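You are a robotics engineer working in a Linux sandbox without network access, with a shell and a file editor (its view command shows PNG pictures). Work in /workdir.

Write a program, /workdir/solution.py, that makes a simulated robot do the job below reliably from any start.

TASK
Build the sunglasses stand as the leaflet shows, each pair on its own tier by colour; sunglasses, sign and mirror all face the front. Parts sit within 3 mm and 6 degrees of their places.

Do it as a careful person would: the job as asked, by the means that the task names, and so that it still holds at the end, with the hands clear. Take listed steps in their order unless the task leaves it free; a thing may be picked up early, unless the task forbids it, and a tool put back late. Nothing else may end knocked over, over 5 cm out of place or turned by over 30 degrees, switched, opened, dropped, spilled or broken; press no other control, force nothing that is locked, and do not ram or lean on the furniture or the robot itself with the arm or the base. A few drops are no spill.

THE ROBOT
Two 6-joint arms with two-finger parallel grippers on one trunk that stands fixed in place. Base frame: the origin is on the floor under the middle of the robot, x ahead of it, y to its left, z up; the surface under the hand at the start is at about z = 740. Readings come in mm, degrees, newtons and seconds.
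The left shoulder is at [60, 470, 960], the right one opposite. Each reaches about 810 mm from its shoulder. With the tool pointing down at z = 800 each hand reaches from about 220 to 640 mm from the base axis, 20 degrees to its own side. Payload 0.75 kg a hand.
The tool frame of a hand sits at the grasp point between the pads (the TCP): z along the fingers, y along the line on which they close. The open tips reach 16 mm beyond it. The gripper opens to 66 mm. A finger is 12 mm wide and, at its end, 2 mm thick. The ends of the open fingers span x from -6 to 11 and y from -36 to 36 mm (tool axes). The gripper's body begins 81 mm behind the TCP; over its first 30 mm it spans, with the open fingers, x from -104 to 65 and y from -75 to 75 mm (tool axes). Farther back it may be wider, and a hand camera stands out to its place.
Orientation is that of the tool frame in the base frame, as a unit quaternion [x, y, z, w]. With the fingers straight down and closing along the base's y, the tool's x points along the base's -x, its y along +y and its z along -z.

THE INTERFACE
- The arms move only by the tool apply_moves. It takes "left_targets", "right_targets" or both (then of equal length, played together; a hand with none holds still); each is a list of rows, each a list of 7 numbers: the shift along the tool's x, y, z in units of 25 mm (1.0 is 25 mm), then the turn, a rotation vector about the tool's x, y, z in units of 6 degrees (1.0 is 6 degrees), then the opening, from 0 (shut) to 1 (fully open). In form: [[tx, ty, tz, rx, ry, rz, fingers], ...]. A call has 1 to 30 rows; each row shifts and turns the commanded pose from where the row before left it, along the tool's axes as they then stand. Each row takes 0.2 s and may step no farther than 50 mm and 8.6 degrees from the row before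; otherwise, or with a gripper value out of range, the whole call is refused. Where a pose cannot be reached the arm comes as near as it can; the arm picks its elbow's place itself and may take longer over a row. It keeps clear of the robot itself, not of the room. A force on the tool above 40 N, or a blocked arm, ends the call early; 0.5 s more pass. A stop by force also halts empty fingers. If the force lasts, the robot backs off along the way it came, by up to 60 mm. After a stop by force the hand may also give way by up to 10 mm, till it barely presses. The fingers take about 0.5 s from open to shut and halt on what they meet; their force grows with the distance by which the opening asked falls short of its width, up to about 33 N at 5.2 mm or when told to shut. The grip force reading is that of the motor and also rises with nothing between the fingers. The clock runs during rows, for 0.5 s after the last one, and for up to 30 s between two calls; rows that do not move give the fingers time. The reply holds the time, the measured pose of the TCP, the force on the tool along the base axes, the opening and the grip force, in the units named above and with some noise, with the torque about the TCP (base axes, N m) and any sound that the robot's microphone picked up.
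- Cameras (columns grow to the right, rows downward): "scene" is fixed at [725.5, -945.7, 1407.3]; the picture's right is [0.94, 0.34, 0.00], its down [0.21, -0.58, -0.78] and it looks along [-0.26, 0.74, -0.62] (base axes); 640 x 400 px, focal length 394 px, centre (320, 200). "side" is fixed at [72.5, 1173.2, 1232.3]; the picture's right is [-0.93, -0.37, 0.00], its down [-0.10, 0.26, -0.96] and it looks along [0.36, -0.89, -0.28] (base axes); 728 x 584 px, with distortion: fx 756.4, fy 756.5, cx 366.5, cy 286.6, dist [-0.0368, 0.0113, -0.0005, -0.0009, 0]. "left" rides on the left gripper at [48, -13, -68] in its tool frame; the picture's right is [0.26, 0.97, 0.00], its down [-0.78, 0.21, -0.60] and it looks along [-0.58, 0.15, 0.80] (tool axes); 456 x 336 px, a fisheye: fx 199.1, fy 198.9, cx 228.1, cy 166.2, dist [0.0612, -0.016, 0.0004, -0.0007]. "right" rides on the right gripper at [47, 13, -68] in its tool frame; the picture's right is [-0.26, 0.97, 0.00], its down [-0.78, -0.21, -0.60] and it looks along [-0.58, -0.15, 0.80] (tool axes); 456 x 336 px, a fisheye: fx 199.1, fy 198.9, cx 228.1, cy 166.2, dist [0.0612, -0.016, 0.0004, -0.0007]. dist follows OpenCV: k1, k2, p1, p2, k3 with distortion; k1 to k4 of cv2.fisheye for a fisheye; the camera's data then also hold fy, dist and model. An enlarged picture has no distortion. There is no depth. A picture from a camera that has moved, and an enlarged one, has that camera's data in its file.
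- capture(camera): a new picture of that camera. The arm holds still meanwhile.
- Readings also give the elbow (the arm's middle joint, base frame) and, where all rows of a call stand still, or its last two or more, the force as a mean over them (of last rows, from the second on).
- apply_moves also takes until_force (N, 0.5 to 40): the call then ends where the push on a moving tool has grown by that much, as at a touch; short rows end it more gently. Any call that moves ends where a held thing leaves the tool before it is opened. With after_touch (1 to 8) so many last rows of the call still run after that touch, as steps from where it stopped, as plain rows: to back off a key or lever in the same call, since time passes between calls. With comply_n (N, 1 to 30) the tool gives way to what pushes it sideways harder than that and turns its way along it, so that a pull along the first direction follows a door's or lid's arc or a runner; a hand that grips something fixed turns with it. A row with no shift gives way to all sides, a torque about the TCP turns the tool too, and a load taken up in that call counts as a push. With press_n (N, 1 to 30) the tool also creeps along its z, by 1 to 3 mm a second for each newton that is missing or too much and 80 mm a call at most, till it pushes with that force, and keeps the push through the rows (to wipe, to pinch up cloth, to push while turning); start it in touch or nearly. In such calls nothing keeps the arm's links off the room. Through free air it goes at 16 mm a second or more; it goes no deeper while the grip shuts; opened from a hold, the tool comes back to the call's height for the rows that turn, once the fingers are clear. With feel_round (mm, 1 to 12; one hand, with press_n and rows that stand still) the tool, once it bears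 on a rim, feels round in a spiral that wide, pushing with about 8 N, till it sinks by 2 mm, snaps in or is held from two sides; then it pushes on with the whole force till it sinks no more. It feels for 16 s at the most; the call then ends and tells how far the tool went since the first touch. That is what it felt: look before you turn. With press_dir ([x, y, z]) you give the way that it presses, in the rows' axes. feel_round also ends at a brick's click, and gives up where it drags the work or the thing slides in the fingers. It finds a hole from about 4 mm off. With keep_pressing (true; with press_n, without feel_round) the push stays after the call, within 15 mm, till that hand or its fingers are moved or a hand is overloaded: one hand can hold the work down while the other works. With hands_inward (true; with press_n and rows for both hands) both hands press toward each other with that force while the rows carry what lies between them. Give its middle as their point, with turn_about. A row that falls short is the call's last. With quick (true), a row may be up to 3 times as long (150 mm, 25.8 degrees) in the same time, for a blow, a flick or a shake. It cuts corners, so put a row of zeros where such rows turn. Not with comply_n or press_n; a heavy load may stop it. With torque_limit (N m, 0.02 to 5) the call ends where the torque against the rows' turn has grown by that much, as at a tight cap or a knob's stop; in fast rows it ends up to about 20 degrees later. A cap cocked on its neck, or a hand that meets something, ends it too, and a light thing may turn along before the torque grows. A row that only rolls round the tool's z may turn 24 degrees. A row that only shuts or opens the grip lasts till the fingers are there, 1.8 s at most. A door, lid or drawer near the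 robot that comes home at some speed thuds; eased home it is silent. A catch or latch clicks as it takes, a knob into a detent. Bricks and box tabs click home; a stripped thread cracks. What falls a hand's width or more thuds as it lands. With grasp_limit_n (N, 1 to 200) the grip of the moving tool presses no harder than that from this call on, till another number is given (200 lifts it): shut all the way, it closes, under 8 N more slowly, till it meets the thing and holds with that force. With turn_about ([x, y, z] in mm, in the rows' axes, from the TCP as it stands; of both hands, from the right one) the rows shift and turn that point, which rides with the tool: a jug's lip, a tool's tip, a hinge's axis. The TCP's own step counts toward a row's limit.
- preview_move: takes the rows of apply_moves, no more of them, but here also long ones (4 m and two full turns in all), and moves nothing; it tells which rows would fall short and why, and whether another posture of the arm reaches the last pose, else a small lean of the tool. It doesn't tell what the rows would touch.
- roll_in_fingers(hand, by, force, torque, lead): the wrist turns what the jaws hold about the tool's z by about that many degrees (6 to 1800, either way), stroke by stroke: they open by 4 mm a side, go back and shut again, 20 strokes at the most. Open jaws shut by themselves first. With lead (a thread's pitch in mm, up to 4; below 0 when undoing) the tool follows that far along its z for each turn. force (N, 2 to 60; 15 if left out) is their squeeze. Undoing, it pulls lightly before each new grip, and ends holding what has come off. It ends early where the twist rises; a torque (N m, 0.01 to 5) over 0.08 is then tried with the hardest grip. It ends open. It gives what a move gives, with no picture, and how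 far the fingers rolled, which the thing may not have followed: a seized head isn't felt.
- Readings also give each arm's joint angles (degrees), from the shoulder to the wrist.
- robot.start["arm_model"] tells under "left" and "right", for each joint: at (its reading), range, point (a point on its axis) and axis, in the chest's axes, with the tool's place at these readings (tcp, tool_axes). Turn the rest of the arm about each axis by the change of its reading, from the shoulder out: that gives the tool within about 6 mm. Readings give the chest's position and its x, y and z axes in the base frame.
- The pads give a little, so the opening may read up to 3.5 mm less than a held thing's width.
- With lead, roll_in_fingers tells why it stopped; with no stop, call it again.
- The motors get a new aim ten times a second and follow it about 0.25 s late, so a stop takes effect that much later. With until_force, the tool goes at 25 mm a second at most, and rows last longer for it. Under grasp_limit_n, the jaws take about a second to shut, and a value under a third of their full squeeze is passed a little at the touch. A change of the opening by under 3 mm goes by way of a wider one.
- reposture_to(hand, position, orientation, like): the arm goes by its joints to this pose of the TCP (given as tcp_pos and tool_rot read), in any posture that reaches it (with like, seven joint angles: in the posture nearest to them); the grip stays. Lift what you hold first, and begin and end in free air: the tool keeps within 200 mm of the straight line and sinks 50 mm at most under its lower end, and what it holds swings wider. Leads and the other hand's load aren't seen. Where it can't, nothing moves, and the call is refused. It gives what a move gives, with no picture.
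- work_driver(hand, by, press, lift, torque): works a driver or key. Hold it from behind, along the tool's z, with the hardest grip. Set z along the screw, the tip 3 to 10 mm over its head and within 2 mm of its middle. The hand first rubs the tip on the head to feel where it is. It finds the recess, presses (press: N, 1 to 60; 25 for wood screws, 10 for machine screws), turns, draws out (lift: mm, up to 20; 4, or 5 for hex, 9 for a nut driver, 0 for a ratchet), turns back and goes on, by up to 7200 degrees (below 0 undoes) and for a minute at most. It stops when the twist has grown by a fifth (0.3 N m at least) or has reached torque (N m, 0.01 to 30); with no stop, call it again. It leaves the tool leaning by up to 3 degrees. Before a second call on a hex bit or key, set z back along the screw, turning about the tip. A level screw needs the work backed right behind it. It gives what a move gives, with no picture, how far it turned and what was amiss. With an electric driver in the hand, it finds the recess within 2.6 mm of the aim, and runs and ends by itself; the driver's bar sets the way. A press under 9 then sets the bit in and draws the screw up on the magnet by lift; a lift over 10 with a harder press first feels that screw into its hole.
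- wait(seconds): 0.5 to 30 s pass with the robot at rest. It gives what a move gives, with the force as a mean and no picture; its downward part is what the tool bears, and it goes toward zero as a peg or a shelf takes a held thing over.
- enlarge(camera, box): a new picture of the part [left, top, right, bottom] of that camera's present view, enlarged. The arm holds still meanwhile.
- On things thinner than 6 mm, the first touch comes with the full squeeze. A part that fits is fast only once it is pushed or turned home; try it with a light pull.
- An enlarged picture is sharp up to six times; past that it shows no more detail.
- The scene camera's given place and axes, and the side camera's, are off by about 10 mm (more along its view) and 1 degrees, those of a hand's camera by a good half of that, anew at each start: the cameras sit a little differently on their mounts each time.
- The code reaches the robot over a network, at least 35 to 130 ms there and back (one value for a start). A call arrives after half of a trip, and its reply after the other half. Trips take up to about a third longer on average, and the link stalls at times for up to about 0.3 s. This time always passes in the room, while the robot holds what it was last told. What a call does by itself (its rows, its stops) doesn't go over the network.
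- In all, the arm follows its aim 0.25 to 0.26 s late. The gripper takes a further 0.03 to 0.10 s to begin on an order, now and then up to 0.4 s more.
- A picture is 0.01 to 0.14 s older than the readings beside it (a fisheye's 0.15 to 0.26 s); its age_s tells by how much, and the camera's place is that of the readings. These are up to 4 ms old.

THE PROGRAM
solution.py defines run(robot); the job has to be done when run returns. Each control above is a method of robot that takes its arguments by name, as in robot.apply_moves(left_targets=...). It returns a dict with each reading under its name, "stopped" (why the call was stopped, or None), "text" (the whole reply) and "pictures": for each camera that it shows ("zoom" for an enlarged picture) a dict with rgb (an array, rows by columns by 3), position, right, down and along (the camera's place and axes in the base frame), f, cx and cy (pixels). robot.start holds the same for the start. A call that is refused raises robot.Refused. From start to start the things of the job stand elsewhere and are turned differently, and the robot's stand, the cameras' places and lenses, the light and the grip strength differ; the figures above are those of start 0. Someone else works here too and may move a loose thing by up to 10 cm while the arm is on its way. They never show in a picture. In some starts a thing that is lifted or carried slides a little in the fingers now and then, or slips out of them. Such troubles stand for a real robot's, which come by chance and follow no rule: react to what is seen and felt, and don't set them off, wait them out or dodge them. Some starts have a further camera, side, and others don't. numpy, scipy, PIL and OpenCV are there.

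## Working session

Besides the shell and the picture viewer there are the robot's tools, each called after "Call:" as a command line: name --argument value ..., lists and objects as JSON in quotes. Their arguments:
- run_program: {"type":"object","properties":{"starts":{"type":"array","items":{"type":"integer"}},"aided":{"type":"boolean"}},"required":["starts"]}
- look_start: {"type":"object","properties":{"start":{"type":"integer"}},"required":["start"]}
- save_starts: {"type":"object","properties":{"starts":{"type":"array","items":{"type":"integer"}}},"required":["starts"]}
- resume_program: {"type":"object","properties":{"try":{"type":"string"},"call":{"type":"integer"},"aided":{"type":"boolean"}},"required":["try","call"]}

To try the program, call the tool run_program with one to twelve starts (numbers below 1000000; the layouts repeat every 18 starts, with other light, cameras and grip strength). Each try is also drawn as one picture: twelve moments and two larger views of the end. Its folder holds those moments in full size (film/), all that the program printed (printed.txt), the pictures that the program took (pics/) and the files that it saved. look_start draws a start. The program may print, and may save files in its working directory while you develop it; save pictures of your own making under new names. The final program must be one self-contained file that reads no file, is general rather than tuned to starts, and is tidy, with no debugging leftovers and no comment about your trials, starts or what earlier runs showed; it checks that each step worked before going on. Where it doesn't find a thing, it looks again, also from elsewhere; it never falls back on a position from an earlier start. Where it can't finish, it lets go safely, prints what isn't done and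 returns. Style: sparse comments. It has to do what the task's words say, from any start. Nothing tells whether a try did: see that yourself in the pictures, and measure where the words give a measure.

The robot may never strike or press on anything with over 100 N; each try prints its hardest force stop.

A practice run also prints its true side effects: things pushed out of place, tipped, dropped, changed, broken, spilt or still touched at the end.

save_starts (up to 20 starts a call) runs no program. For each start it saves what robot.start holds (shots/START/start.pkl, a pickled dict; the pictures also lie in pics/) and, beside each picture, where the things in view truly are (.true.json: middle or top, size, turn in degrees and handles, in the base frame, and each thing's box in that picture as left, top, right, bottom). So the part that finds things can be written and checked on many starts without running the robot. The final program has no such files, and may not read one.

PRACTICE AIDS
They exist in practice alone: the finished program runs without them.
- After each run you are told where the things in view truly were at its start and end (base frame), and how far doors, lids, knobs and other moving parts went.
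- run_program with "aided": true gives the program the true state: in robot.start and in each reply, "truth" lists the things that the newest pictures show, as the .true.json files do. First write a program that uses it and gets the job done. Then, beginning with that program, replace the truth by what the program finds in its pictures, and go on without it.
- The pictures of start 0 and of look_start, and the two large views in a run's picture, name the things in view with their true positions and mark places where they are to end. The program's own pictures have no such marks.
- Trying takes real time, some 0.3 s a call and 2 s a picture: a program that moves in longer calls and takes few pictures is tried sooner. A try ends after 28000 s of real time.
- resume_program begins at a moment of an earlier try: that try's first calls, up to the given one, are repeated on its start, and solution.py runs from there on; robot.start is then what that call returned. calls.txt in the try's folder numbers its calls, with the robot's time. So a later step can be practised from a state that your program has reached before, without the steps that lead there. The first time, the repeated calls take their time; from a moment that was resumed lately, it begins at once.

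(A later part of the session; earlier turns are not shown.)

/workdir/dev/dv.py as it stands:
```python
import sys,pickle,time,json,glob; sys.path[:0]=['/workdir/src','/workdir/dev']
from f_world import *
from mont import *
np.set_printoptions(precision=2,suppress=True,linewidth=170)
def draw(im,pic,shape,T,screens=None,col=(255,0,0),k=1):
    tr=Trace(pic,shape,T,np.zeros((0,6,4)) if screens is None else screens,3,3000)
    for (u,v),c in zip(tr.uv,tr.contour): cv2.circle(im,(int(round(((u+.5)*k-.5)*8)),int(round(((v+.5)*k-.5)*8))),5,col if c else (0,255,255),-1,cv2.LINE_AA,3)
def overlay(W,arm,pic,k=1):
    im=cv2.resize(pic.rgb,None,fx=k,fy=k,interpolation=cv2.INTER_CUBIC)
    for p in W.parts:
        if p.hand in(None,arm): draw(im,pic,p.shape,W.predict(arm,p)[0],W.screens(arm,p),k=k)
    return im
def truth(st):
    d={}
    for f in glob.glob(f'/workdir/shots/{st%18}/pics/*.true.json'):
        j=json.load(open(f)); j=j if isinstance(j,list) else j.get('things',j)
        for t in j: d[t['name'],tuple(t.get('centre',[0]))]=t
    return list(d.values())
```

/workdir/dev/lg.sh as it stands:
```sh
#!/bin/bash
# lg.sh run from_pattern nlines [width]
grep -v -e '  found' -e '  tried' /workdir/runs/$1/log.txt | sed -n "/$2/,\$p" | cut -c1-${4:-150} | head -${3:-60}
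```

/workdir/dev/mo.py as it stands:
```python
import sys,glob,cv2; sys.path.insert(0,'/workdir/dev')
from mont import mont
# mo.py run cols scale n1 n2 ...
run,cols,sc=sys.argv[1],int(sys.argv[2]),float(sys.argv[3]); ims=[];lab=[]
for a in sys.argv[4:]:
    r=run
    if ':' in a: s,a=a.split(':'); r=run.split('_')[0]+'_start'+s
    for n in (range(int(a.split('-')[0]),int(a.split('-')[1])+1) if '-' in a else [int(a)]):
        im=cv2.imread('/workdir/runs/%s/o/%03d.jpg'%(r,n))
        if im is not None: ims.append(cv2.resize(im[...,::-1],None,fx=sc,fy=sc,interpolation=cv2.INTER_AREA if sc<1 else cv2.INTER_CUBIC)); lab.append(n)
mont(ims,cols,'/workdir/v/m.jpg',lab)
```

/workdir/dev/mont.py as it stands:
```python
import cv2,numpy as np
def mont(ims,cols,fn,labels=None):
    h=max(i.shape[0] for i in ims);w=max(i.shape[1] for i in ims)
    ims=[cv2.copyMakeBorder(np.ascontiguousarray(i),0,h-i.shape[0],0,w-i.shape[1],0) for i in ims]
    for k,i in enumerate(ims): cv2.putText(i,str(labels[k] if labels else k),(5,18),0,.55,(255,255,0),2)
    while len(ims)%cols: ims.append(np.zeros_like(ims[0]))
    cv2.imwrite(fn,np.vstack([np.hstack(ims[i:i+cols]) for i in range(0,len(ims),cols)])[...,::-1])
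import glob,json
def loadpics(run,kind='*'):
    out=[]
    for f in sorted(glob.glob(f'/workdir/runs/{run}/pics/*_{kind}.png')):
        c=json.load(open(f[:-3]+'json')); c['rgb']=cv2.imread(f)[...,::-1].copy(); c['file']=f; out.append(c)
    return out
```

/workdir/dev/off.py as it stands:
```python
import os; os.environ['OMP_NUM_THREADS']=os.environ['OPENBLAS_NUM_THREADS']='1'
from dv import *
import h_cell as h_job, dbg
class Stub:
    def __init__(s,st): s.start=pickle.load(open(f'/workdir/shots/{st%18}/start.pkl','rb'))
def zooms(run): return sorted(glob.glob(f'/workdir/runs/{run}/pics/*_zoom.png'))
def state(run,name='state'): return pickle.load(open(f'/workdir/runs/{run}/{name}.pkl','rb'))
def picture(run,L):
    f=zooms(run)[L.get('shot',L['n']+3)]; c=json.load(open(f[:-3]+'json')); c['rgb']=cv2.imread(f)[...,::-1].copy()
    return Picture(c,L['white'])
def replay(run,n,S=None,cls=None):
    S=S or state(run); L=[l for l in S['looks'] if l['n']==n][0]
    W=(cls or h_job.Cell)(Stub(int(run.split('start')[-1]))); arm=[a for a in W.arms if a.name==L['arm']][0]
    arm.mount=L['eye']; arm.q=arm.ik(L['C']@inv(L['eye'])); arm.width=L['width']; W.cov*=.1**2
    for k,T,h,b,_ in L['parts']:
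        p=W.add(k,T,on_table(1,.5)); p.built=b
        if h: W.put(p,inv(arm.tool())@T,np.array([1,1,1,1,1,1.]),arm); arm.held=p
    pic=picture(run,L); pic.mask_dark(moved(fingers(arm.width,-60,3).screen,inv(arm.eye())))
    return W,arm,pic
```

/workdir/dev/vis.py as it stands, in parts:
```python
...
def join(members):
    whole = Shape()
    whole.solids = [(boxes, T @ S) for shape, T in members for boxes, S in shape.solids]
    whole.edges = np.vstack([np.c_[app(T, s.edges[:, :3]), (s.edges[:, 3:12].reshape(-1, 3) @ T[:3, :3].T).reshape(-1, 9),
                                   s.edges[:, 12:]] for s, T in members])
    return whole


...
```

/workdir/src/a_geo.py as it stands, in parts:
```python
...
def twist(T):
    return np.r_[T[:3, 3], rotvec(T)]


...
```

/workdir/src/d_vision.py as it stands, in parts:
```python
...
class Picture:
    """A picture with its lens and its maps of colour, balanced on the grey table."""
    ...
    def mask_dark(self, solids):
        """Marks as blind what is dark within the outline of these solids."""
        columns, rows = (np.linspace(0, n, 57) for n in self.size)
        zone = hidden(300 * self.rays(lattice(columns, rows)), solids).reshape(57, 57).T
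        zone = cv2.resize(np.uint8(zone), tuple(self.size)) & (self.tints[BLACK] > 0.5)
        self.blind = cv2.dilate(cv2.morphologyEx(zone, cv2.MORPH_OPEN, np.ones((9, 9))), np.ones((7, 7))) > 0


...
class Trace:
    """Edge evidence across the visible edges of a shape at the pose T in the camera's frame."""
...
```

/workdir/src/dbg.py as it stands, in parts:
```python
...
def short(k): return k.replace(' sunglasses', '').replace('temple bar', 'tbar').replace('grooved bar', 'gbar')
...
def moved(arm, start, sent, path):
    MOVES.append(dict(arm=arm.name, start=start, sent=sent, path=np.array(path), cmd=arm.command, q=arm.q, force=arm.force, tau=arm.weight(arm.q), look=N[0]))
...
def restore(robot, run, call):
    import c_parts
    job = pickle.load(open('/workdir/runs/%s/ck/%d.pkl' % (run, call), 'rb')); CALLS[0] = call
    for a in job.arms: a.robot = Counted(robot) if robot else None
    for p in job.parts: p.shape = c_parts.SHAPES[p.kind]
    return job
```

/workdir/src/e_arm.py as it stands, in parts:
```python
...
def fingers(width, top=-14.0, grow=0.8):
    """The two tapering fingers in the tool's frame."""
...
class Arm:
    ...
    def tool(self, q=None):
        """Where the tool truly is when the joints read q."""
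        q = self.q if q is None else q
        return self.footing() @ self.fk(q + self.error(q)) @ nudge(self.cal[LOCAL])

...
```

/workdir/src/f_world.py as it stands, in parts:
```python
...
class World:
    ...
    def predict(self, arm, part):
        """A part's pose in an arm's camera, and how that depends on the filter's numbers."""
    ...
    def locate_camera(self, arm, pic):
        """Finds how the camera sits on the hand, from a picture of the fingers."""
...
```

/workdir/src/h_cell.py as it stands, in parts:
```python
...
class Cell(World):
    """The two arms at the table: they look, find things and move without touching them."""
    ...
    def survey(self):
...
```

```bash
cd /workdir; ls runs/027_start90; for s in 90 91 102; do echo == $s; grep -E 'RESULT' runs/027_start$s/log.txt | grep -E 'sungl|temple' | cut -c1-110; done; echo; grep -E 'RESULT' runs/027_start91/log.txt | grep -E 'post' | tail -8| cut -c1-110;  grep -E 'RESULT' runs/027_start99/log.txt | grep -E 'sungl' | head -16| cut -c1-110; grep -E 'RESULT' runs/027_start99/log.txt | tail -10| cut -c1-110
```

```text
calls.txt
ck
film
film.png
log.txt
o
pics
printed.txt
solution.py
state.pkl
survey.pkl
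== 90
 382   RESULT temple bar True 0.70 0.70 [-0.4  0.5  0.5 -1.  -0.2  0.1]
 482   RESULT yellow sunglasses True 0.49 0.49 [-1.1 -1.7 -1.   0.9 -1.5 -0.3]
 601   RESULT temple bar True 0.63 0.64 [-0.8  0.3  2.  -0.2 -0.2  1.4]
 604   RESULT temple bar True 0.63 0.64 [-0.6  0.   2.4 -0.1  0.1  1.5]
 645   RESULT temple bar True 0.63 0.63 [-0.7  0.3  1.4 -0.5 -0.3  0.5]
 743   RESULT teal sunglasses True 0.47 0.44 [-0.4 -0.1  0.5  0.2 -1.   0.1]
 871   RESULT temple bar True 0.61 0.63 [-1.7  0.3  2.4 -0.6  0.5  0.3]
 874   RESULT temple bar True 0.63 0.63 [-1.6  0.1  3.3 -0.6  1.   0.4]
 910   RESULT temple bar True 0.63 0.62 [-1.7  0.5  2.6 -0.1  0.5  1.3]
 912   RESULT temple bar True 0.61 0.62 [-1.8  0.4  3.8  0.2  1.4  1. ]
 937   RESULT temple bar True 0.63 0.62 [-0.7  0.2  1.  -0.3 -0.2  1.1]
1097   RESULT pink sunglasses True 0.47 0.46 [-0.3  2.7  0.3  0.1  0.4 -0. ]
1099   RESULT pink sunglasses True 0.49 0.46 [-0.5  2.8  0.1  0.4 -0.6 -0.1]
1123   RESULT pink sunglasses True 0.50 0.45 [-1.  -0.3  0.6 -0.1  0.1 -0.3]
== 91
 314   RESULT temple bar True 0.70 0.66 [ 0.7 -0.2 -0.6 -0.9  0.1 -0. ]
 414   RESULT yellow sunglasses True 0.61 0.56 [ 1.5  0.9  1.  -0.2  0.3 -0.3]
 561   RESULT temple bar True 0.65 0.66 [ 0.2  0.3  0.7 -0.7  0.2  0.2]
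 696   RESULT teal sunglasses True 0.60 0.62 [-1.   2.5  0.9 -0.4  0.  -0.5]
 698   RESULT teal sunglasses True 0.63 0.62 [-1.1  2.7  1.1 -0.4  0.2 -0.6]
 725   RESULT teal sunglasses True 0.59 0.59 [-1.1  2.8  1.2 -0.2 -0.1 -0.8]
 727   RESULT teal sunglasses True 0.65 0.59 [-1.1  2.8  1.3 -0.3 -0.2 -0.7]
 750   RESULT teal sunglasses True 0.60 0.58 [-1.3  0.   0.5 -0.1 -0.3  0.2]
 883   RESULT temple bar True 0.68 0.75 [-0.6 -0.3 -0.5  1.2 -0.9  0.7]
1012   RESULT pink sunglasses True 0.52 0.50 [-0.4  2.3  0.6  0.1  0.1  0.2]
1014   RESULT pink sunglasses True 0.54 0.50 [ 0.4  2.3 -0.  -0.3 -0.6  0.1]
1043   RESULT pink sunglasses True 0.51 0.50 [-1.   1.1  0.6 -0.   0.1  0.3]
== 102
 303   RESULT temple bar True 0.71 0.68 [ 0.5 -0.4  1.5  0.2  0.1  0.8]
 382   RESULT yellow sunglasses True 0.57 0.71 [-0.6 -1.9  0.5  0.1 -0.3 -0.1]
 498   RESULT temple bar True 0.67 0.66 [-1.4 -0.9 -0.2 -0.3  0.5  1.2]
 575   RESULT teal sunglasses True 0.54 0.59 [-0.5 -0.1  2.1 -0.1 -1.3  0.3]
 578   RESULT teal sunglasses True 0.54 0.59 [-0.1 -0.3  1.1 -0.  -0.8 -0. ]
 778   RESULT temple bar True 0.73 0.66 [ 1.3  1.2 -1.5  0.4 -0.8  0.8]
 907   RESULT pink sunglasses True 0.52 0.60 [-1.4  3.3 -0.5  1.4 -0.2 -0.1]
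 909   RESULT pink sunglasses True 0.50 0.60 [-1.5  2.9 -0.3  0.7 -1.  -0.4]
 931   RESULT pink sunglasses True 0.48 0.60 [-1.4  0.7  0.   0.8 -0.7 -0.3]

1431   RESULT post True 0.58 0.52 [ 0.7 -0.2  2.6  0.1 -0.3 -0.3]
1474   RESULT post True 0.52 0.53 [0.3 1.1 3.1 0.8 0.5 0.1]
1476   RESULT post True 0.58 0.53 [ 1.  -0.   2.8  0.  -0.2 -0.2]
1512   RESULT post True 0.51 0.55 [0.4 0.5 2.9 0.6 0.7 0.5]
1515   RESULT post True 0.57 0.55 [ 1.  -0.4  2.5  0.1 -0.3  0.3]
1553   RESULT post True 0.62 0.44 [-0.1  0.9  2.9  0.6  0.2  0.2]
1555   RESULT post True 0.56 0.44 [ 0.1 -0.7  2.4 -1.1  0.1  0.4]
1578   RESULT post True 0.58 0.44 [ 0.6 -0.7  1.6 -0.2 -0.   0.1]
 575   RESULT yellow sunglasses True 0.44 0.48 [ 1.8  2.2  0.9 -0.4  1.  -0.1]
 578   RESULT yellow sunglasses True 0.48 0.48 [ 1.7  2.1  1.  -1.  -0.6 -0.1]
 601   RESULT yellow sunglasses True 0.46 0.51 [ 2.1  2.2  1.1 -0.3  1.1 -0.1]
 603   RESULT yellow sunglasses True 0.43 0.51 [ 2.   2.2  0.9 -0.2  0.9 -0.1]
 625   RESULT yellow sunglasses True 0.52 0.50 [ 2.6  0.9  0.8 -0.3  1.1 -0.1]
 628   RESULT yellow sunglasses True 0.50 0.50 [ 2.5  0.9  0.5  0.1  1.  -0. ]
 651   RESULT yellow sunglasses True 0.48 0.43 [ 2.   1.2  0.6 -0.2  1.2  0. ]
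 653   RESULT yellow sunglasses True 0.50 0.43 [ 1.9  1.   0.8 -1.2 -0.7  0.1]
 916   RESULT teal sunglasses True 0.57 0.49 [ 2.6  2.   1.5 -0.8 -0.3 -0.1]
 918   RESULT teal sunglasses True 0.61 0.49 [ 2.8  1.9  1.5 -1.3 -1.1 -0. ]
 947   RESULT teal sunglasses True 0.45 0.45 [ 2.4  3.6  4.6 -0.3 -1.9 -3. ]
 950   RESULT teal sunglasses True 0.41 0.45 [ 3.3  3.5  4.4 -0.6 -2.6 -2.9]
 972   RESULT teal sunglasses True 0.52 0.44 [ 2.5  0.4  1.6 -2.7 -2.8 -0.7]
 974   RESULT teal sunglasses True 0.61 0.44 [ 2.9  0.6  1.2 -2.3 -1.6 -0.7]
 998   RESULT teal sunglasses True 0.44 0.53 [ 3.   0.3  0.9 -1.4 -0.3 -0.1]
1001   RESULT teal sunglasses True 0.49 0.53 [ 3.4 -0.7  1.5 -3.6 -3.2 -0.1]
3229   RESULT cap True 0.73 0.73 [-0.3  0.4  2.2  0.4  0.6  0.4]
3231   RESULT cap True 0.75 0.73 [0.4 0.5 2.2 0.2 0.4 0.2]
3262   RESULT cap True 0.68 0.73 [ 0.7  0.6  2.4  0.  -0.5 -0.1]
3265   RESULT cap True 0.75 0.73 [ 0.3  0.3  1.8  0.4  0.3 -0.3]
3345   RESULT mirror True 0.68 0.51 [ 1.1 -3.4 -0.8 -3.7  0.2 -0.5]
3348   RESULT mirror True 0.67 0.51 [ 0.8 -2.7 -1.6 -3.2  0.5 -0.4]
3401   RESULT mirror True 0.60 0.50 [ 0.2  2.7  0.6  2.9 -0.1 -2. ]
3403   RESULT mirror True 0.61 0.50 [ 0.3 -0.5  0.6  4.1  0.1 -0. ]
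3484   RESULT mirror True 0.68 0.61 [-1.4  2.2  1.   1.6 -0.9  0.1]
3486   RESULT mirror True 0.69 0.61 [-1.1  1.6  0.6  1.  -1.1  0.2]
```

```bash
cd /workdir/dev; cat > gl.py <<'E'
from off import *
import sys
for run in sys.argv[1:]:
    S=pickle.load(open('/workdir/runs/%s/state.pkl'%run,'rb')); print(run)
    for col in ('yellow','teal','pink'):
        out=[];last=None
        for L in S['looks']:
            g=[p for p in L['parts'] if p[0].startswith(col) and p[3] and p[4][0]>.3]
            if not g: continue
            T=g[0][1]; bar=min((p for p in L['parts'] if p[0]=='grooved bar' and p[3]),key=lambda p:norm(p[1][:3,3]-T[:3,3]))
            d=T[:3,:3].T@(T-bar[1])[:3,3]-[0,0,10]
            if last is None or norm(d[:2]-last[:2])>.9: out.append('L%d(%.1f %.1f|%.2f n%d)'%(L['n'],d[0],d[1],*g[0][4])); last=d
        print('  ',col,' '.join(out[-9:]))
E
OMP_NUM_THREADS=1 python gl.py 027_start{90,91,99,102}; cd ..; grep -nE 'GRASP|RESULT|try ' runs/027_start102/log.txt | sed -n '/teal sunglasses True/,+12p' | cut -c1-120 | head -14
```

```text
027_start90
   yellow L68(-0.9 -1.6|0.49 n500) L72(-0.6 -2.6|0.62 n303) L85(-1.0 -1.8|0.62 n183)
   teal L108(-0.2 -0.1|0.47 n500) L112(-0.0 -1.0|0.57 n320) L124(-0.7 -0.3|0.63 n314) L126(-0.1 1.0|0.54 n109) L134(-0.8 0.3|0.70 n127) L156(-0.7 -0.6|0.61 n239)
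   pink L156(-0.3 2.7|0.47 n500) L159(-1.1 -0.3|0.50 n500) L169(-2.5 0.2|0.53 n30) L175(-1.4 -0.7|0.62 n382)
027_start91
   yellow L60(1.4 0.9|0.61 n466)
   teal L151(-2.0 -0.1|0.69 n148) L169(-1.9 -1.3|0.57 n500) L170(-1.5 -0.3|0.57 n488) L185(-0.9 0.5|0.65 n476) L191(-1.7 -1.2|0.56 n500) L192(-1.4 -0.2|0.57 n479) L198(-1.0 0.7|0.57 n486) L201(-1.6 -0.3|0.57 n493) L202(-1.5 0.6|0.58 n477)
   pink L166(-1.7 0.8|0.49 n93) L174(-1.5 -0.2|0.42 n144) L177(-1.7 1.1|0.41 n102) L180(-1.4 -0.3|0.58 n89) L187(-2.0 1.1|0.45 n131) L190(-1.7 -0.3|0.61 n82) L199(-2.1 1.7|0.44 n99) L200(-2.0 0.6|0.52 n91) L208(-2.1 2.1|0.65 n251)
027_start99
   yellow L111(1.6 2.1|0.44 n492) L117(2.4 0.8|0.52 n500) L146(1.4 1.9|0.65 n299) L163(1.1 1.0|0.61 n210) L171(0.6 0.2|0.63 n208)
   teal L389(2.2 -1.3|0.42 n500) L392(4.1 -3.3|0.41 n500) L393(2.5 -1.7|0.54 n278) L394(4.2 -2.8|0.43 n500) L396(3.0 -0.6|0.41 n500) L398(2.4 0.2|0.41 n500) L402(2.3 -1.1|0.53 n275) L403(3.8 -2.6|0.42 n499) L405(2.7 -0.1|0.41 n500)
   pink L274(-0.9 1.0|0.54 n151) L293(-0.9 2.4|0.49 n133) L381(-0.1 3.5|0.58 n81) L393(-0.8 2.8|0.50 n145) L420(-0.2 2.1|0.46 n407) L432(-1.2 2.1|0.54 n113) L449(-0.2 2.2|0.45 n368) L460(-1.1 2.2|0.55 n108) L478(-0.2 1.8|0.64 n173)
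027_start102
   yellow L57(-0.5 -1.9|0.57 n327) L62(0.2 -2.6|0.59 n250) L76(-0.8 -2.3|0.79 n159)
   teal L89(-0.2 -0.1|0.54 n326) L100(-0.9 -0.8|0.60 n277) L109(-1.2 0.1|0.65 n500) L134(-2.6 0.8|0.54 n167) L136(-4.2 2.6|0.52 n229) L137(-2.9 2.6|0.53 n263)
   pink L136(-1.4 3.5|0.52 n480) L139(-1.2 0.8|0.48 n500) L143(-2.4 1.2|0.70 n156) L159(-1.7 -0.1|0.62 n500)
309: 575   RESULT teal sunglasses True 0.54 0.59 [-0.5 -0.1  2.1 -0.1 -1.3  0.3]
311: 578   RESULT teal sunglasses True 0.54 0.59 [-0.1 -0.3  1.1 -0.  -0.8 -0. ]
313: 579 GRASP post right 25 [276.2 -63.4 740. ] tilt 45.0 skew 0 at [ 0.  0. 40.]
328: 611   try 0 False [0. 0.]
341: 631   try 1 True [1.7 0.6]
343: 635   RESULT post True 0.50 0.51 [ 0.5  0.2  2.8 -0.3  0.1 -0.2]
345: 638   RESULT post True 0.52 0.51 [ 0.3  0.3  2.1 -0.7  0.2 -0.3]
357: 654   try 2 False [0.8 0.4]
370: 670   try 3 True [1.1 1. ]
372: 674   RESULT post True 0.50 0.51 [ 0.   0.5  1.8 -0.3  0.4 -0.2]
374: 675 GRASP beam right 82 [ 395.9 -102.4  739.9] tilt 27.0 skew 0 at [ 0.   0.  19.5]
391: 705   try 0 False [0. 0.]
400: 714   try 1 False [-0.7  1. ]
```

```bash
cd /workdir; dev/lg.sh 027_start96 'GRASP' 14 170; grep -E 'found|teal' runs/027_start96/log.txt | head -8 | cut -c1-170; grep -B8 -A8 'REPLY' runs/027_start90/log.txt | cut -c1-200 | head -40;  grep -B4 -A8 'forget' runs/027_start91/log.txt | cut -c1-150 | head -14
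```

```text
  92 GRASP teal sunglasses left 44 [378.2  59.2 740.1] tilt 0.0 skew 0 at [ 0.  0. 29.]
 103 L15 l teal[0.31 0.19 0.72 n434 s1.7] !pink[0.01 0.02 0.12 n283 s0.6] !yellow[0.00 0.09 0.17 n78 s0.0] !sign[0.00 0.00 0.00 n0 s0.0] !holder[0.00 0.00 0.00 n0 s0.0]
 107 L16 l !teal[0.26 0.14 0.79 n350 s3.6] !yellow[0.03 0.08 0.29 n179 s1.9] !holder[0.00 0.00 0.00 n0 s0.0]
 107 TROUBLE the teal sunglasses does not show between the fingers
 120 SITE [330.  40.] -0.40380173746379733 447.08430005574974
 121 GRASP teal sunglasses left 44 [378.4  58.6 740.1] tilt 0.0 skew 0 at [ 0.  0. 29.]
 127 L17 l !teal[0.25 0.09 0.72 n402 s1.9] !pink[0.01 0.03 0.14 n259 s0.8] !yellow[0.00 0.10 0.19 n77 s0.0] !sign[0.00 0.00 0.00 n0 s0.0] !holder[0.00 0.00 0.00 n0 s0.0]
 127 TROUBLE the teal sunglasses is not where it was
 135 SITE [330.  40.] -0.40380173746379733 447.08430005574974
 135 GRASP teal sunglasses left 44 [378.4  58.6 740.1] tilt 0.0 skew 0 at [ 0.  0. 29.]
 142 L18 l !teal[0.24 0.06 0.65 n412 s1.9] !pink[0.00 0.02 0.12 n245 s0.1] !sign[0.00 0.00 0.00 n0 s0.0] !holder[0.00 0.00 0.00 n0 s0.0]
 142 TROUBLE the teal sunglasses is not where it was
 151 SITE [330.  40.] -0.40380173746379733 447.08430005574974
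 151 GRASP teal sunglasses left 44 [378.4  58.6 740.1] tilt 0.0 skew 0 at [ 0.  0. 29.]
  14   found yellow[316. 302.] 0.61
  19   found plinth[445. -56.] 0.60 post[319. -31.] 0.47 teal[358.  87.] 0.57 pink[499. 159.] 0.47
  19   tried plinth[452. -37.][0.60 0.56 0.90] plinth[455.  12.][0.28 0.12 0.84] plinth[455.  12.][0.26 0.10 0.85] gbar[ 550. -127.][0.54 0.46 0.75] post[323.  -6.][0.47 
  24   found post[605.  85.] 0.59 beam[ 707. -223.] 0.46
  29   found mirror[608. 292.] 0.49
  34   found leaflet[756. 227.] 0.75
  41   found gbar[ 598. -176.] 0.68
  44 L7 r post[0.57 0.50 0.97 n172 s1.9] plinth[0.66 0.65 0.96 n500 s0.7] teal[0.59 0.59 0.52 n437 s2.2] gbar[0.68 0.53 0.94 n78 s0.3] pink[0.61 0.59 0.59 n276 s1.8]
 950   at grip [ 1.7 -0.6  1.2]
 951   width 23.4 24
 954 L137 r gbar[0.65 0.62 0.90 n379 s1.6]
 954   held [ 8.6  0.1  4.5 -0.6  0.6  0.1]
 954 PARK grooved bar [ 674.9 -514.3] 32
 967 L138 r gbar[0.68 0.66 0.86 n392 s0.5]
 968   carry   [-0.7 -1.8 -1.4  0.   0.1 -0. ] [-5.3  0.2  3.2]
 969   carry T [ 2.1 -0.4  1.6  0.1 -0.3 -0. ] [-7.1 -0.3  6.6]
 970   REPLY stopped in row 1 (right hand): the force on the tool passed its limit at 40 N (the readings are from after the stop); the commanded pose is now the measured one | right joints allow a tur
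 970 STOP stopped in row 1 (right hand): the force on the tool passed its limit at 40 N (the readings are from after the stop); the commanded pose is now the measured one []
 971 L139 r gbar[0.64 0.60 0.91 n419 s0.6]
 971 GRASP grooved bar right 124 [ 675.3 -515.6  740. ] tilt 18.0 skew 0 at [0. 0. 9.]
 974 L140 r gbar[0.63 0.56 0.91 n393 s0.5]
 977 L141 r gbar[0.64 0.62 0.91 n419 s0.8]
 978   at grip [-0.1  0.   0.2]
 979   width 23.1 24
 981 L142 r gbar[0.69 0.64 0.89 n396 s0.7]
 315 GRASP grooved bar right 52 [ 730.7 -384.8  740. ] tilt 36.0 skew 0 at [0. 0. 9.]
 319   wider grooved bar False 0.43 419
 319 L46 r gbar[0.63 0.57 0.95 n357 s1.2]
 322 L47 r !gbar[0.00 0.01 0.03 n419 s0.1]
 322   forget grooved bar [ 725.7 -394.3  740. ]
 322   found 
 322   tried 
 322 TROUBLE the grooved bar does not show between the fingers
 328 L48 r tbar[0.69 0.53 0.99 n293 s0.8]
 328   found gbar[ 692. -464.] 0.71
 328   tried gbar[ 692. -464.][0.71 0.65 0.95] gbar[ 678. -477.][0.45 0.09 0.82] gbar[ 706. -452.][0.45 0.10 0.82] gbar[ 663. -490.][0.40 0.05 0.72] g
 329 CHECKPOINT 177 grooved bar
 329 GRASP grooved bar right 45 [ 691.7 -464.5  740. ] tilt 27.0 skew 0 at [0. 0. 9.]
```

```bash
cd /workdir; python dev/mo.py 027_start96 3 0.8 2 7 15 16 17; grep -E '^ *[0-9]+ L([0-9]|1[0-4]) ' runs/027_start96/log.txt | grep teal | cut -c1-220
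```

```text
  44 L7 r post[0.57 0.50 0.97 n172 s1.9] plinth[0.66 0.65 0.96 n500 s0.7] teal[0.59 0.59 0.52 n437 s2.2] gbar[0.68 0.53 0.94 n78 s0.3] pink[0.61 0.59 0.59 n276 s1.8]
```

View /workdir/v/m.jpg

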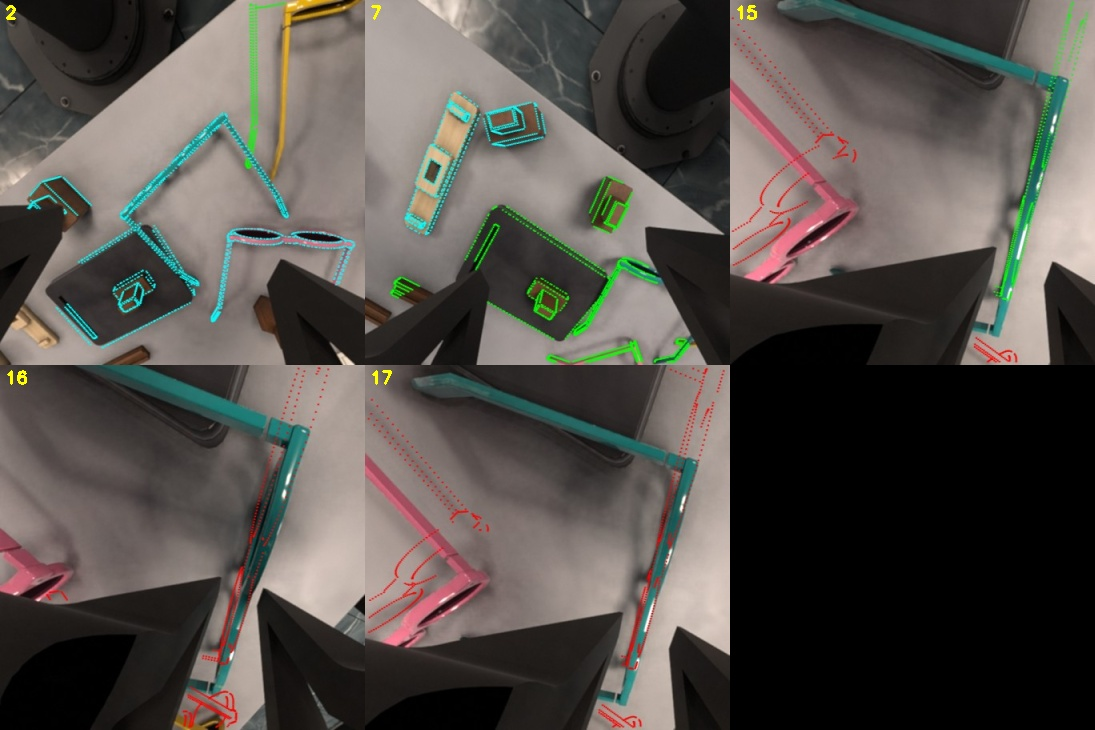

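```bash
cd /workdir; grep -E '^ *[0-9]+ L([0-9]|1[0-4]) ' runs/027_start96/log.txt | head -7| cut -c1-230; cd dev; cat off.py; cat > u9.py <<'E'
from off import *
for run in sys.argv[1:]:
    S=pickle.load(open('/workdir/runs/%s/state.pkl'%run,'rb')); V=pickle.load(open('/workdir/runs/%s/survey.pkl'%run,'rb'))
    print(run,' '.join('%s%.0f'%(dbg.short(k)[:2],min(norm(T[:2,3]-t['centre'][:2]) for t in truth(int(run.split('start')[1])))) for k,T,b in V['parts'] if k not in('sign','mirror','cap','holder','leaflet')))
E
OMP_NUM_THREADS=1 python u9.py 027_start{90,91,96,99,102,105}
```

```text
  12 L1 l 
  17 L2 l 
  22 L3 l pink[0.55 0.41 0.76 n500 s5.0] plinth[0.63 0.59 0.97 n242 s4.3]
  28 L4 l pink[0.54 0.51 0.89 n120 s3.0]
  33 L5 l mirror[0.65 0.54 0.96 n172 s2.1] holder[0.50 0.50 0.84 n55 s0.5] post[0.65 0.59 0.98 n299 s0.9] sign[0.59 0.32 0.61 n162 s0.5] pink[0.41 0.24 0.63 n236 s1.1] beam[0.48 0.42 0.88 n357 s0.6]
  40 L6 r plinth[0.64 0.62 0.98 n500 s0.9] beam[0.54 0.39 0.94 n417 s1.3] post[0.57 0.55 0.98 n202 s0.6] pink[0.60 0.60 0.44 n313 s2.1] leaflet[0.79 0.62 0.96 n30 s2.1]
  44 L7 r post[0.57 0.50 0.97 n172 s1.9] plinth[0.66 0.65 0.96 n500 s0.7] teal[0.59 0.59 0.52 n437 s2.2] gbar[0.68 0.53 0.94 n78 s0.3] pink[0.61 0.59 0.59 n276 s1.8]
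import os; os.environ['OMP_NUM_THREADS']=os.environ['OPENBLAS_NUM_THREADS']='1'
from dv import *
import h_cell as h_job, dbg
class Stub:
    def __init__(s,st): s.start=pickle.load(open(f'/workdir/shots/{st%18}/start.pkl','rb'))
def zooms(run): return sorted(glob.glob(f'/workdir/runs/{run}/pics/*_zoom.png'))
def state(run,name='state'): return pickle.load(open(f'/workdir/runs/{run}/{name}.pkl','rb'))
def picture(run,L):
    f=zooms(run)[L.get('shot',L['n']+3)]; c=json.load(open(f[:-3]+'json')); c['rgb']=cv2.imread(f)[...,::-1].copy()
    return Picture(c,L['white'])
def replay(run,n,S=None,cls=None):
    S=S or state(run); L=[l for l in S['looks'] if l['n']==n][0]
    W=(cls or h_job.Cell)(Stub(int(run.split('start')[-1]))); arm=[a for a in W.arms if a.name==L['arm']][0]
    arm.mount=L['eye']; arm.q=arm.ik(L['C']@inv(L['eye'])); arm.width=L['width']; W.cov*=.1**2
    for k,T,h,b,_ in L['parts']:
        p=W.add(k,T,on_table(1,.5)); p.built=b
        if h: W.put(p,inv(arm.tool())@T,np.array([1,1,1,1,1,1.]),arm); arm.held=p
    pic=picture(run,L); pic.mask_dark(moved(fingers(arm.width,-60,3).screen,inv(arm.eye())))
    return W,arm,pic
027_start90 pi3 pl4 te3 po4 gb4 gb5 po4 po4 be4 be5 tb6 tb6 tb7 gb5 be4 ye4
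027_start91 po1 pi2 ye2 pl1 te0 gb2 gb2 po1 be2 po2 be2 tb3 tb3 tb3 be4 gb2
027_start96 ye7 pl12 po11 te11 pi11 po13 be15 gb14 po11 be13 be15 tb16 gb15 tb16 gb15 tb16
027_start99 te5 pi5 gb4 gb5 po4 po3 pl5 gb5 tb6 po7 be3 be3 tb5 ye6 be3 tb4
027_start102 po5 ye6 pi5 pl5 gb4 te5 gb3 po3 gb3 be4 po5 be4 be4 tb3 tb3 tb3
027_start105 ye7 po4 po6 te6 pi6 po6 pl5 gb4 be3 be3 be2 gb1 tb3 gb3 tb2 tb3
```

```bash
cd /workdir/dev; ls ../runs/027_start96/ck; cat > u9.py <<'E'
from off import *
import j_job
for run in sys.argv[1:]:
    S=state(run); c=min(int(f[:-4]) for f in os.listdir('/workdir/runs/%s/ck'%run)); W=dbg.restore(None,run,c)
    print(run)
    for a in W.arms:
        print('  ',a.name,'off',a.cal[OFFSET],'sd',np.sqrt(np.diag(W.cov)[a.span][OFFSET]),'mount',a.cal[MOUNT],'end',S['cal'][W.arms.index(a)][OFFSET],S['cal'][W.arms.index(a)][MOUNT])
    for name in('left','right'):
      for L in [l for l in S['looks'] if l['n']>14 and l['arm']==name][:1]:
        arm=[a for a in W.arms if a.name==name][0]; arm.q=L['q']; W.age(arm)
        p=min(W.parts,key=lambda p:norm(p.T[:3,3]-arm.tool()[:3,3])); T,link=W.predict(arm,p)
        print('   L',L['n'],p.kind,'q',arm.q,'sd',np.sqrt(np.diag(link@W.cov@link.T)))
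S=state('027_start96')
for L in S['looks'][:6]: print(L['n'],L['q'])
E
OMP_NUM_THREADS=1 python u9.py 027_start{96,90}; cd ..; python dev/mo.py 027_start96 3 0.8 1 3 4
```

```text
40.pkl
027_start96
   right off [ 1.2   0.29 -1.18 -1.99 -2.13 -0.99] sd [0.45 0.68 0.9  0.2  0.68 0.61] mount [-1.7   4.45 -9.04 -0.09  0.53  0.39] end [ 1.19  0.29 -1.17 -1.98 -2.13 -0.99] [-1.73  4.46 -9.05 -0.09  0.53  0.39]
   left off [ 0.64  2.6  -0.01  0.21  0.37 -2.75] sd [0.5  0.9  1.11 0.28 0.59 0.65] mount [-3.49 14.95  3.48  0.04 -0.51 -0.43] end [ 0.56  2.06  0.27  0.41  0.76 -2.89] [-4.11 16.6   7.29 -0.16 -0.86 -0.68]
   L 15 teal sunglasses q [ -53.     38.83   72.78    0.4    67.04 -149.81] sd [6.29 5.58 1.64 0.49 0.99 0.3 ]
027_start90
   right off [ 1.66  0.84 -0.98 -4.32 -0.55  2.49] sd [0.42 0.65 0.91 0.19 0.67 0.59] mount [-0.47  2.57  0.27 -0.01 -0.09  0.18] end [ 1.64  1.16 -0.91 -4.27 -0.36  2.63] [-0.81  2.27 -0.11 -0.29  0.13  0.21]
   left off [-0.07  0.09 -0.13  0.12 -0.51  2.4 ] sd [0.43 0.65 0.91 0.2  0.45 0.31] mount [ 2.49  6.89  6.17 -0.04  0.36 -0.09] end [ 0.14 -0.48  0.2   0.02 -0.39  2.17] [ 2.61  6.44  6.7  -0.1   0.09  0.03]
   L 15 sign q [ 1.33  6.3  93.19 -0.47 90.9  -6.09] sd [1.6  1.58 1.61 0.3  0.33 0.61]
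   L 19 post q [ 60.58  33.24  82.49   4.76  65.06 -93.36] sd [3.85 3.52 1.47 0.63 0.67 0.75]
1 [-27.6    4.73  94.1   -0.44  90.87  -2.79]
2 [-50.56  37.87  40.27  -2.73 107.11  -1.4 ]
3 [-38.66  14.96  85.2    1.52  56.84  -2.85]
4 [-16.1   16.51  78.49   0.57  79.27  -1.81]
5 [-30.49 -32.78 128.66  14.23  34.46 -15.96]
6 [38.6  16.34 85.53 -1.19 58.21  2.83]
```

View /workdir/v/m.jpg

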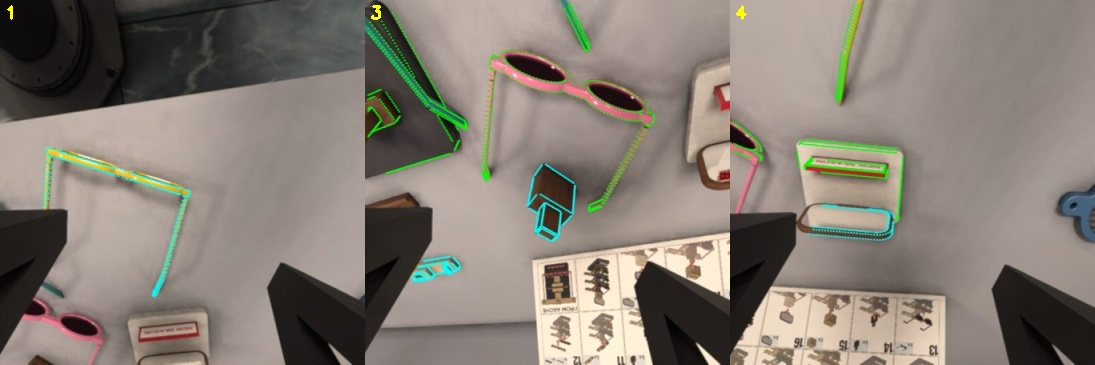

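```bash
cd /workdir/dev; cat > u10.py <<'E'
from off import *
ims=[]
for run in sys.argv[1:]:
    W=h_job.Cell(Stub(int(run.split('start')[1]))); Z_=zooms(run); out=run
    for i,arm in enumerate(W.arms):
        for j,w in enumerate((24,66)):
            f=Z_[2*i+j]; c=json.load(open(f[:-3]+'json')); c['rgb']=cv2.imread(f)[...,::-1].copy(); pic=Picture(c); arm.width=w
            fit=W.locate_camera(arm,pic); out+=' | %.2f s%.1f %s'%(fit.score,fit.strain,arm.cal[MOUNT][:3].round())
            im=pic.rgb.copy(); im=(255*(im/255)**.6).astype(np.uint8)
            for u,v in Trace(pic,fingers(w),inv(arm.eye()),fingers(w).core[:0],3).uv: cv2.circle(im,(int(u),int(v)),1,(255,0,0),-1)
            ims.append(cv2.resize(im,(300,300)))
    print(out)
cv2.imwrite('/workdir/v/m.jpg',np.vstack([np.hstack(ims[i:i+4]) for i in range(0,min(8,len(ims)),4)])[...,::-1])
E
OMP_NUM_THREADS=1 python u10.py 027_start{96,90,91,99,102,105} 021_start{72,74,76,81}
```

```text
027_start96 | 0.69 s2.3 [ -3.   3. -11.] | 0.56 s2.1 [ -3.   4. -13.] | 0.56 s2.4 [ 2.  2. 10.] | 0.61 s1.6 [2. 2. 9.]
027_start90 | 0.77 s1.0 [-1.  3.  0.] | 0.75 s1.6 [-1.  3. -1.] | 0.71 s2.2 [2. 8. 5.] | 0.63 s1.7 [2. 8. 6.]
027_start91 | 0.77 s1.2 [-0.  0. 10.] | 0.74 s1.5 [-0.  0. 10.] | 0.69 s1.5 [-2. -3. -9.] | 0.61 s2.0 [-2. -3. -7.]
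027_start99 | 0.82 s2.2 [2. 0. 5.] | 0.75 s1.1 [2. 0. 4.] | 0.69 s1.6 [4. 3. 2.] | 0.65 s1.6 [4. 3. 1.]
027_start102 | 0.80 s1.8 [ 2.  4. -7.] | 0.69 s0.7 [ 2.  4. -7.] | 0.69 s2.4 [-7.  3. 11.] | 0.56 s1.3 [-7.  3. 10.]
027_start105 | 0.78 s1.2 [ 1.  1. -1.] | 0.64 s0.6 [ 1.  1. -1.] | 0.67 s1.6 [ 4.  2. -2.] | 0.75 s0.7 [ 4.  1. -2.]
021_start72 | 0.82 s1.1 [ 4. -1.  3.] | 0.82 s2.0 [ 4. -0.  1.] | 0.76 s1.9 [-6.  0. -4.] | 0.54 s2.5 [-6.  1. -6.]
021_start74 | 0.82 s1.5 [ 1.  5. -2.] | 0.79 s0.6 [ 1.  5. -2.] | 0.72 s1.3 [-4.  3.  6.] | 0.74 s0.5 [-4.  3.  6.]
021_start76 | 0.77 s1.2 [-2. -0. -5.] | 0.76 s1.6 [-1. -1. -4.] | 0.63 s1.4 [4. 0. 5.] | 0.68 s0.8 [ 4. -0.  5.]
021_start81 | 0.73 s2.1 [-6. -1.  1.] | 0.75 s0.8 [-7. -1.  1.] | 0.69 s0.8 [-3. -0. -2.] | 0.72 s0.8 [-3.  0. -2.]
```

View /workdir/v/m.jpg

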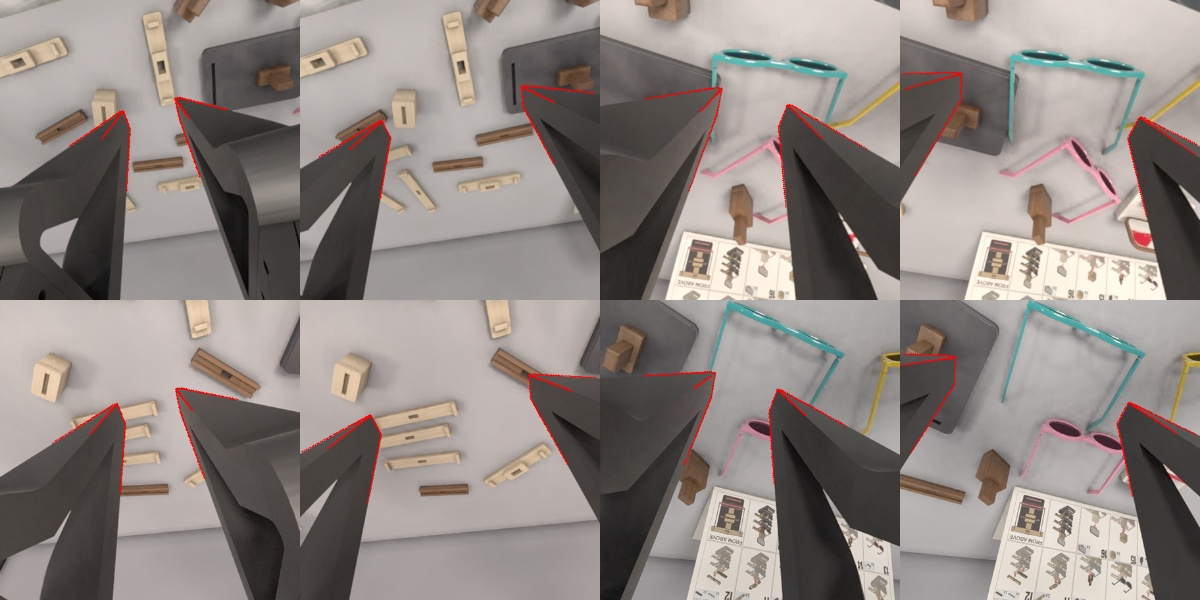

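```bash
cd /workdir/dev; head -12 ../runs/027_start96/calls.txt | cut -c1-200; cat > u9.py <<'E'
from off import *
run='027_start96'; S=state(run); W=h_job.Cell(Stub(96)); arm=W.arms[1]
for L in S['looks'][:5]: print(L['n'],twist(inv(arm.mount)@L['eye']),L['width'])
Z_=zooms(run)
for seed in range(12):
    import d_vision; d_vision.RNG=np.random.default_rng(seed); W=h_job.Cell(Stub(96)); arm=W.arms[1]; o=''
    for j,w in enumerate((24,66)):
        f=Z_[2+j]; c=json.load(open(f[:-3]+'json')); c['rgb']=cv2.imread(f)[...,::-1].copy(); pic=Picture(c); arm.width=w
        if seed%2: pic.mask_dark(moved(fingers(arm.width,-60,3).screen,inv(arm.eye())))
        fit=W.locate_camera(arm,pic); o+=' | %.2f n%d %s'%(fit.score,fit.n,arm.cal[MOUNT][:3].round())
    print(seed,o)
E
OMP_NUM_THREADS=1 python u9.py
```

```text
1 1.2 s apply_moves
2 1.3 s enlarge
3 2.5 s apply_moves
4 2.5 s enlarge
5 3.8 s apply_moves
6 3.9 s enlarge
7 5.1 s apply_moves
8 5.1 s enlarge
9 6.0 s reposture_to
10 8.6 s apply_moves
11 9.5 s reposture_to
12 12.1 s apply_moves
1 [ 0.31 -0.07  0.29  0.05 -0.05  0.04] 65.9
2 [ 0.31  0.52 -4.85  0.21  0.1   0.12] 65.9
3 [-0.41  6.97 11.42  0.79 -0.55 -0.34] 65.9
4 [-3.36 15.26  2.7   0.63 -0.54 -0.36] 65.9
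5 [-2.7  14.5   4.11  0.32 -0.56 -0.4 ] 65.9
0  | 0.56 n307 [ 2.  2. 10.] | 0.61 n277 [2. 2. 9.]
1  | 0.00 n0 [0. 0. 0.] | 0.01 n81 [0. 0. 0.]
2  | 0.56 n307 [ 2.  2. 10.] | 0.61 n277 [2. 2. 9.]
3  | 0.00 n0 [0. 0. 0.] | 0.01 n81 [0. 0. 0.]
4  | 0.56 n307 [ 2.  2. 10.] | 0.61 n277 [2. 2. 9.]
5  | 0.00 n0 [0. 0. 0.] | 0.01 n81 [0. 0. 0.]
6  | 0.56 n307 [ 2.  2. 10.] | 0.61 n277 [2. 2. 9.]
7  | 0.00 n0 [0. 0. 0.] | 0.01 n81 [0. 0. 0.]
8  | 0.56 n307 [ 2.  2. 10.] | 0.61 n277 [2. 2. 9.]
9  | 0.47 n58 [-0.  1.  2.] | 0.00 n0 [-0.  1.  2.]
10  | 0.56 n307 [ 2.  2. 10.] | 0.61 n277 [2. 2. 9.]
11  | 0.00 n0 [0. 0. 0.] | 0.01 n81 [0. 0. 0.]
```

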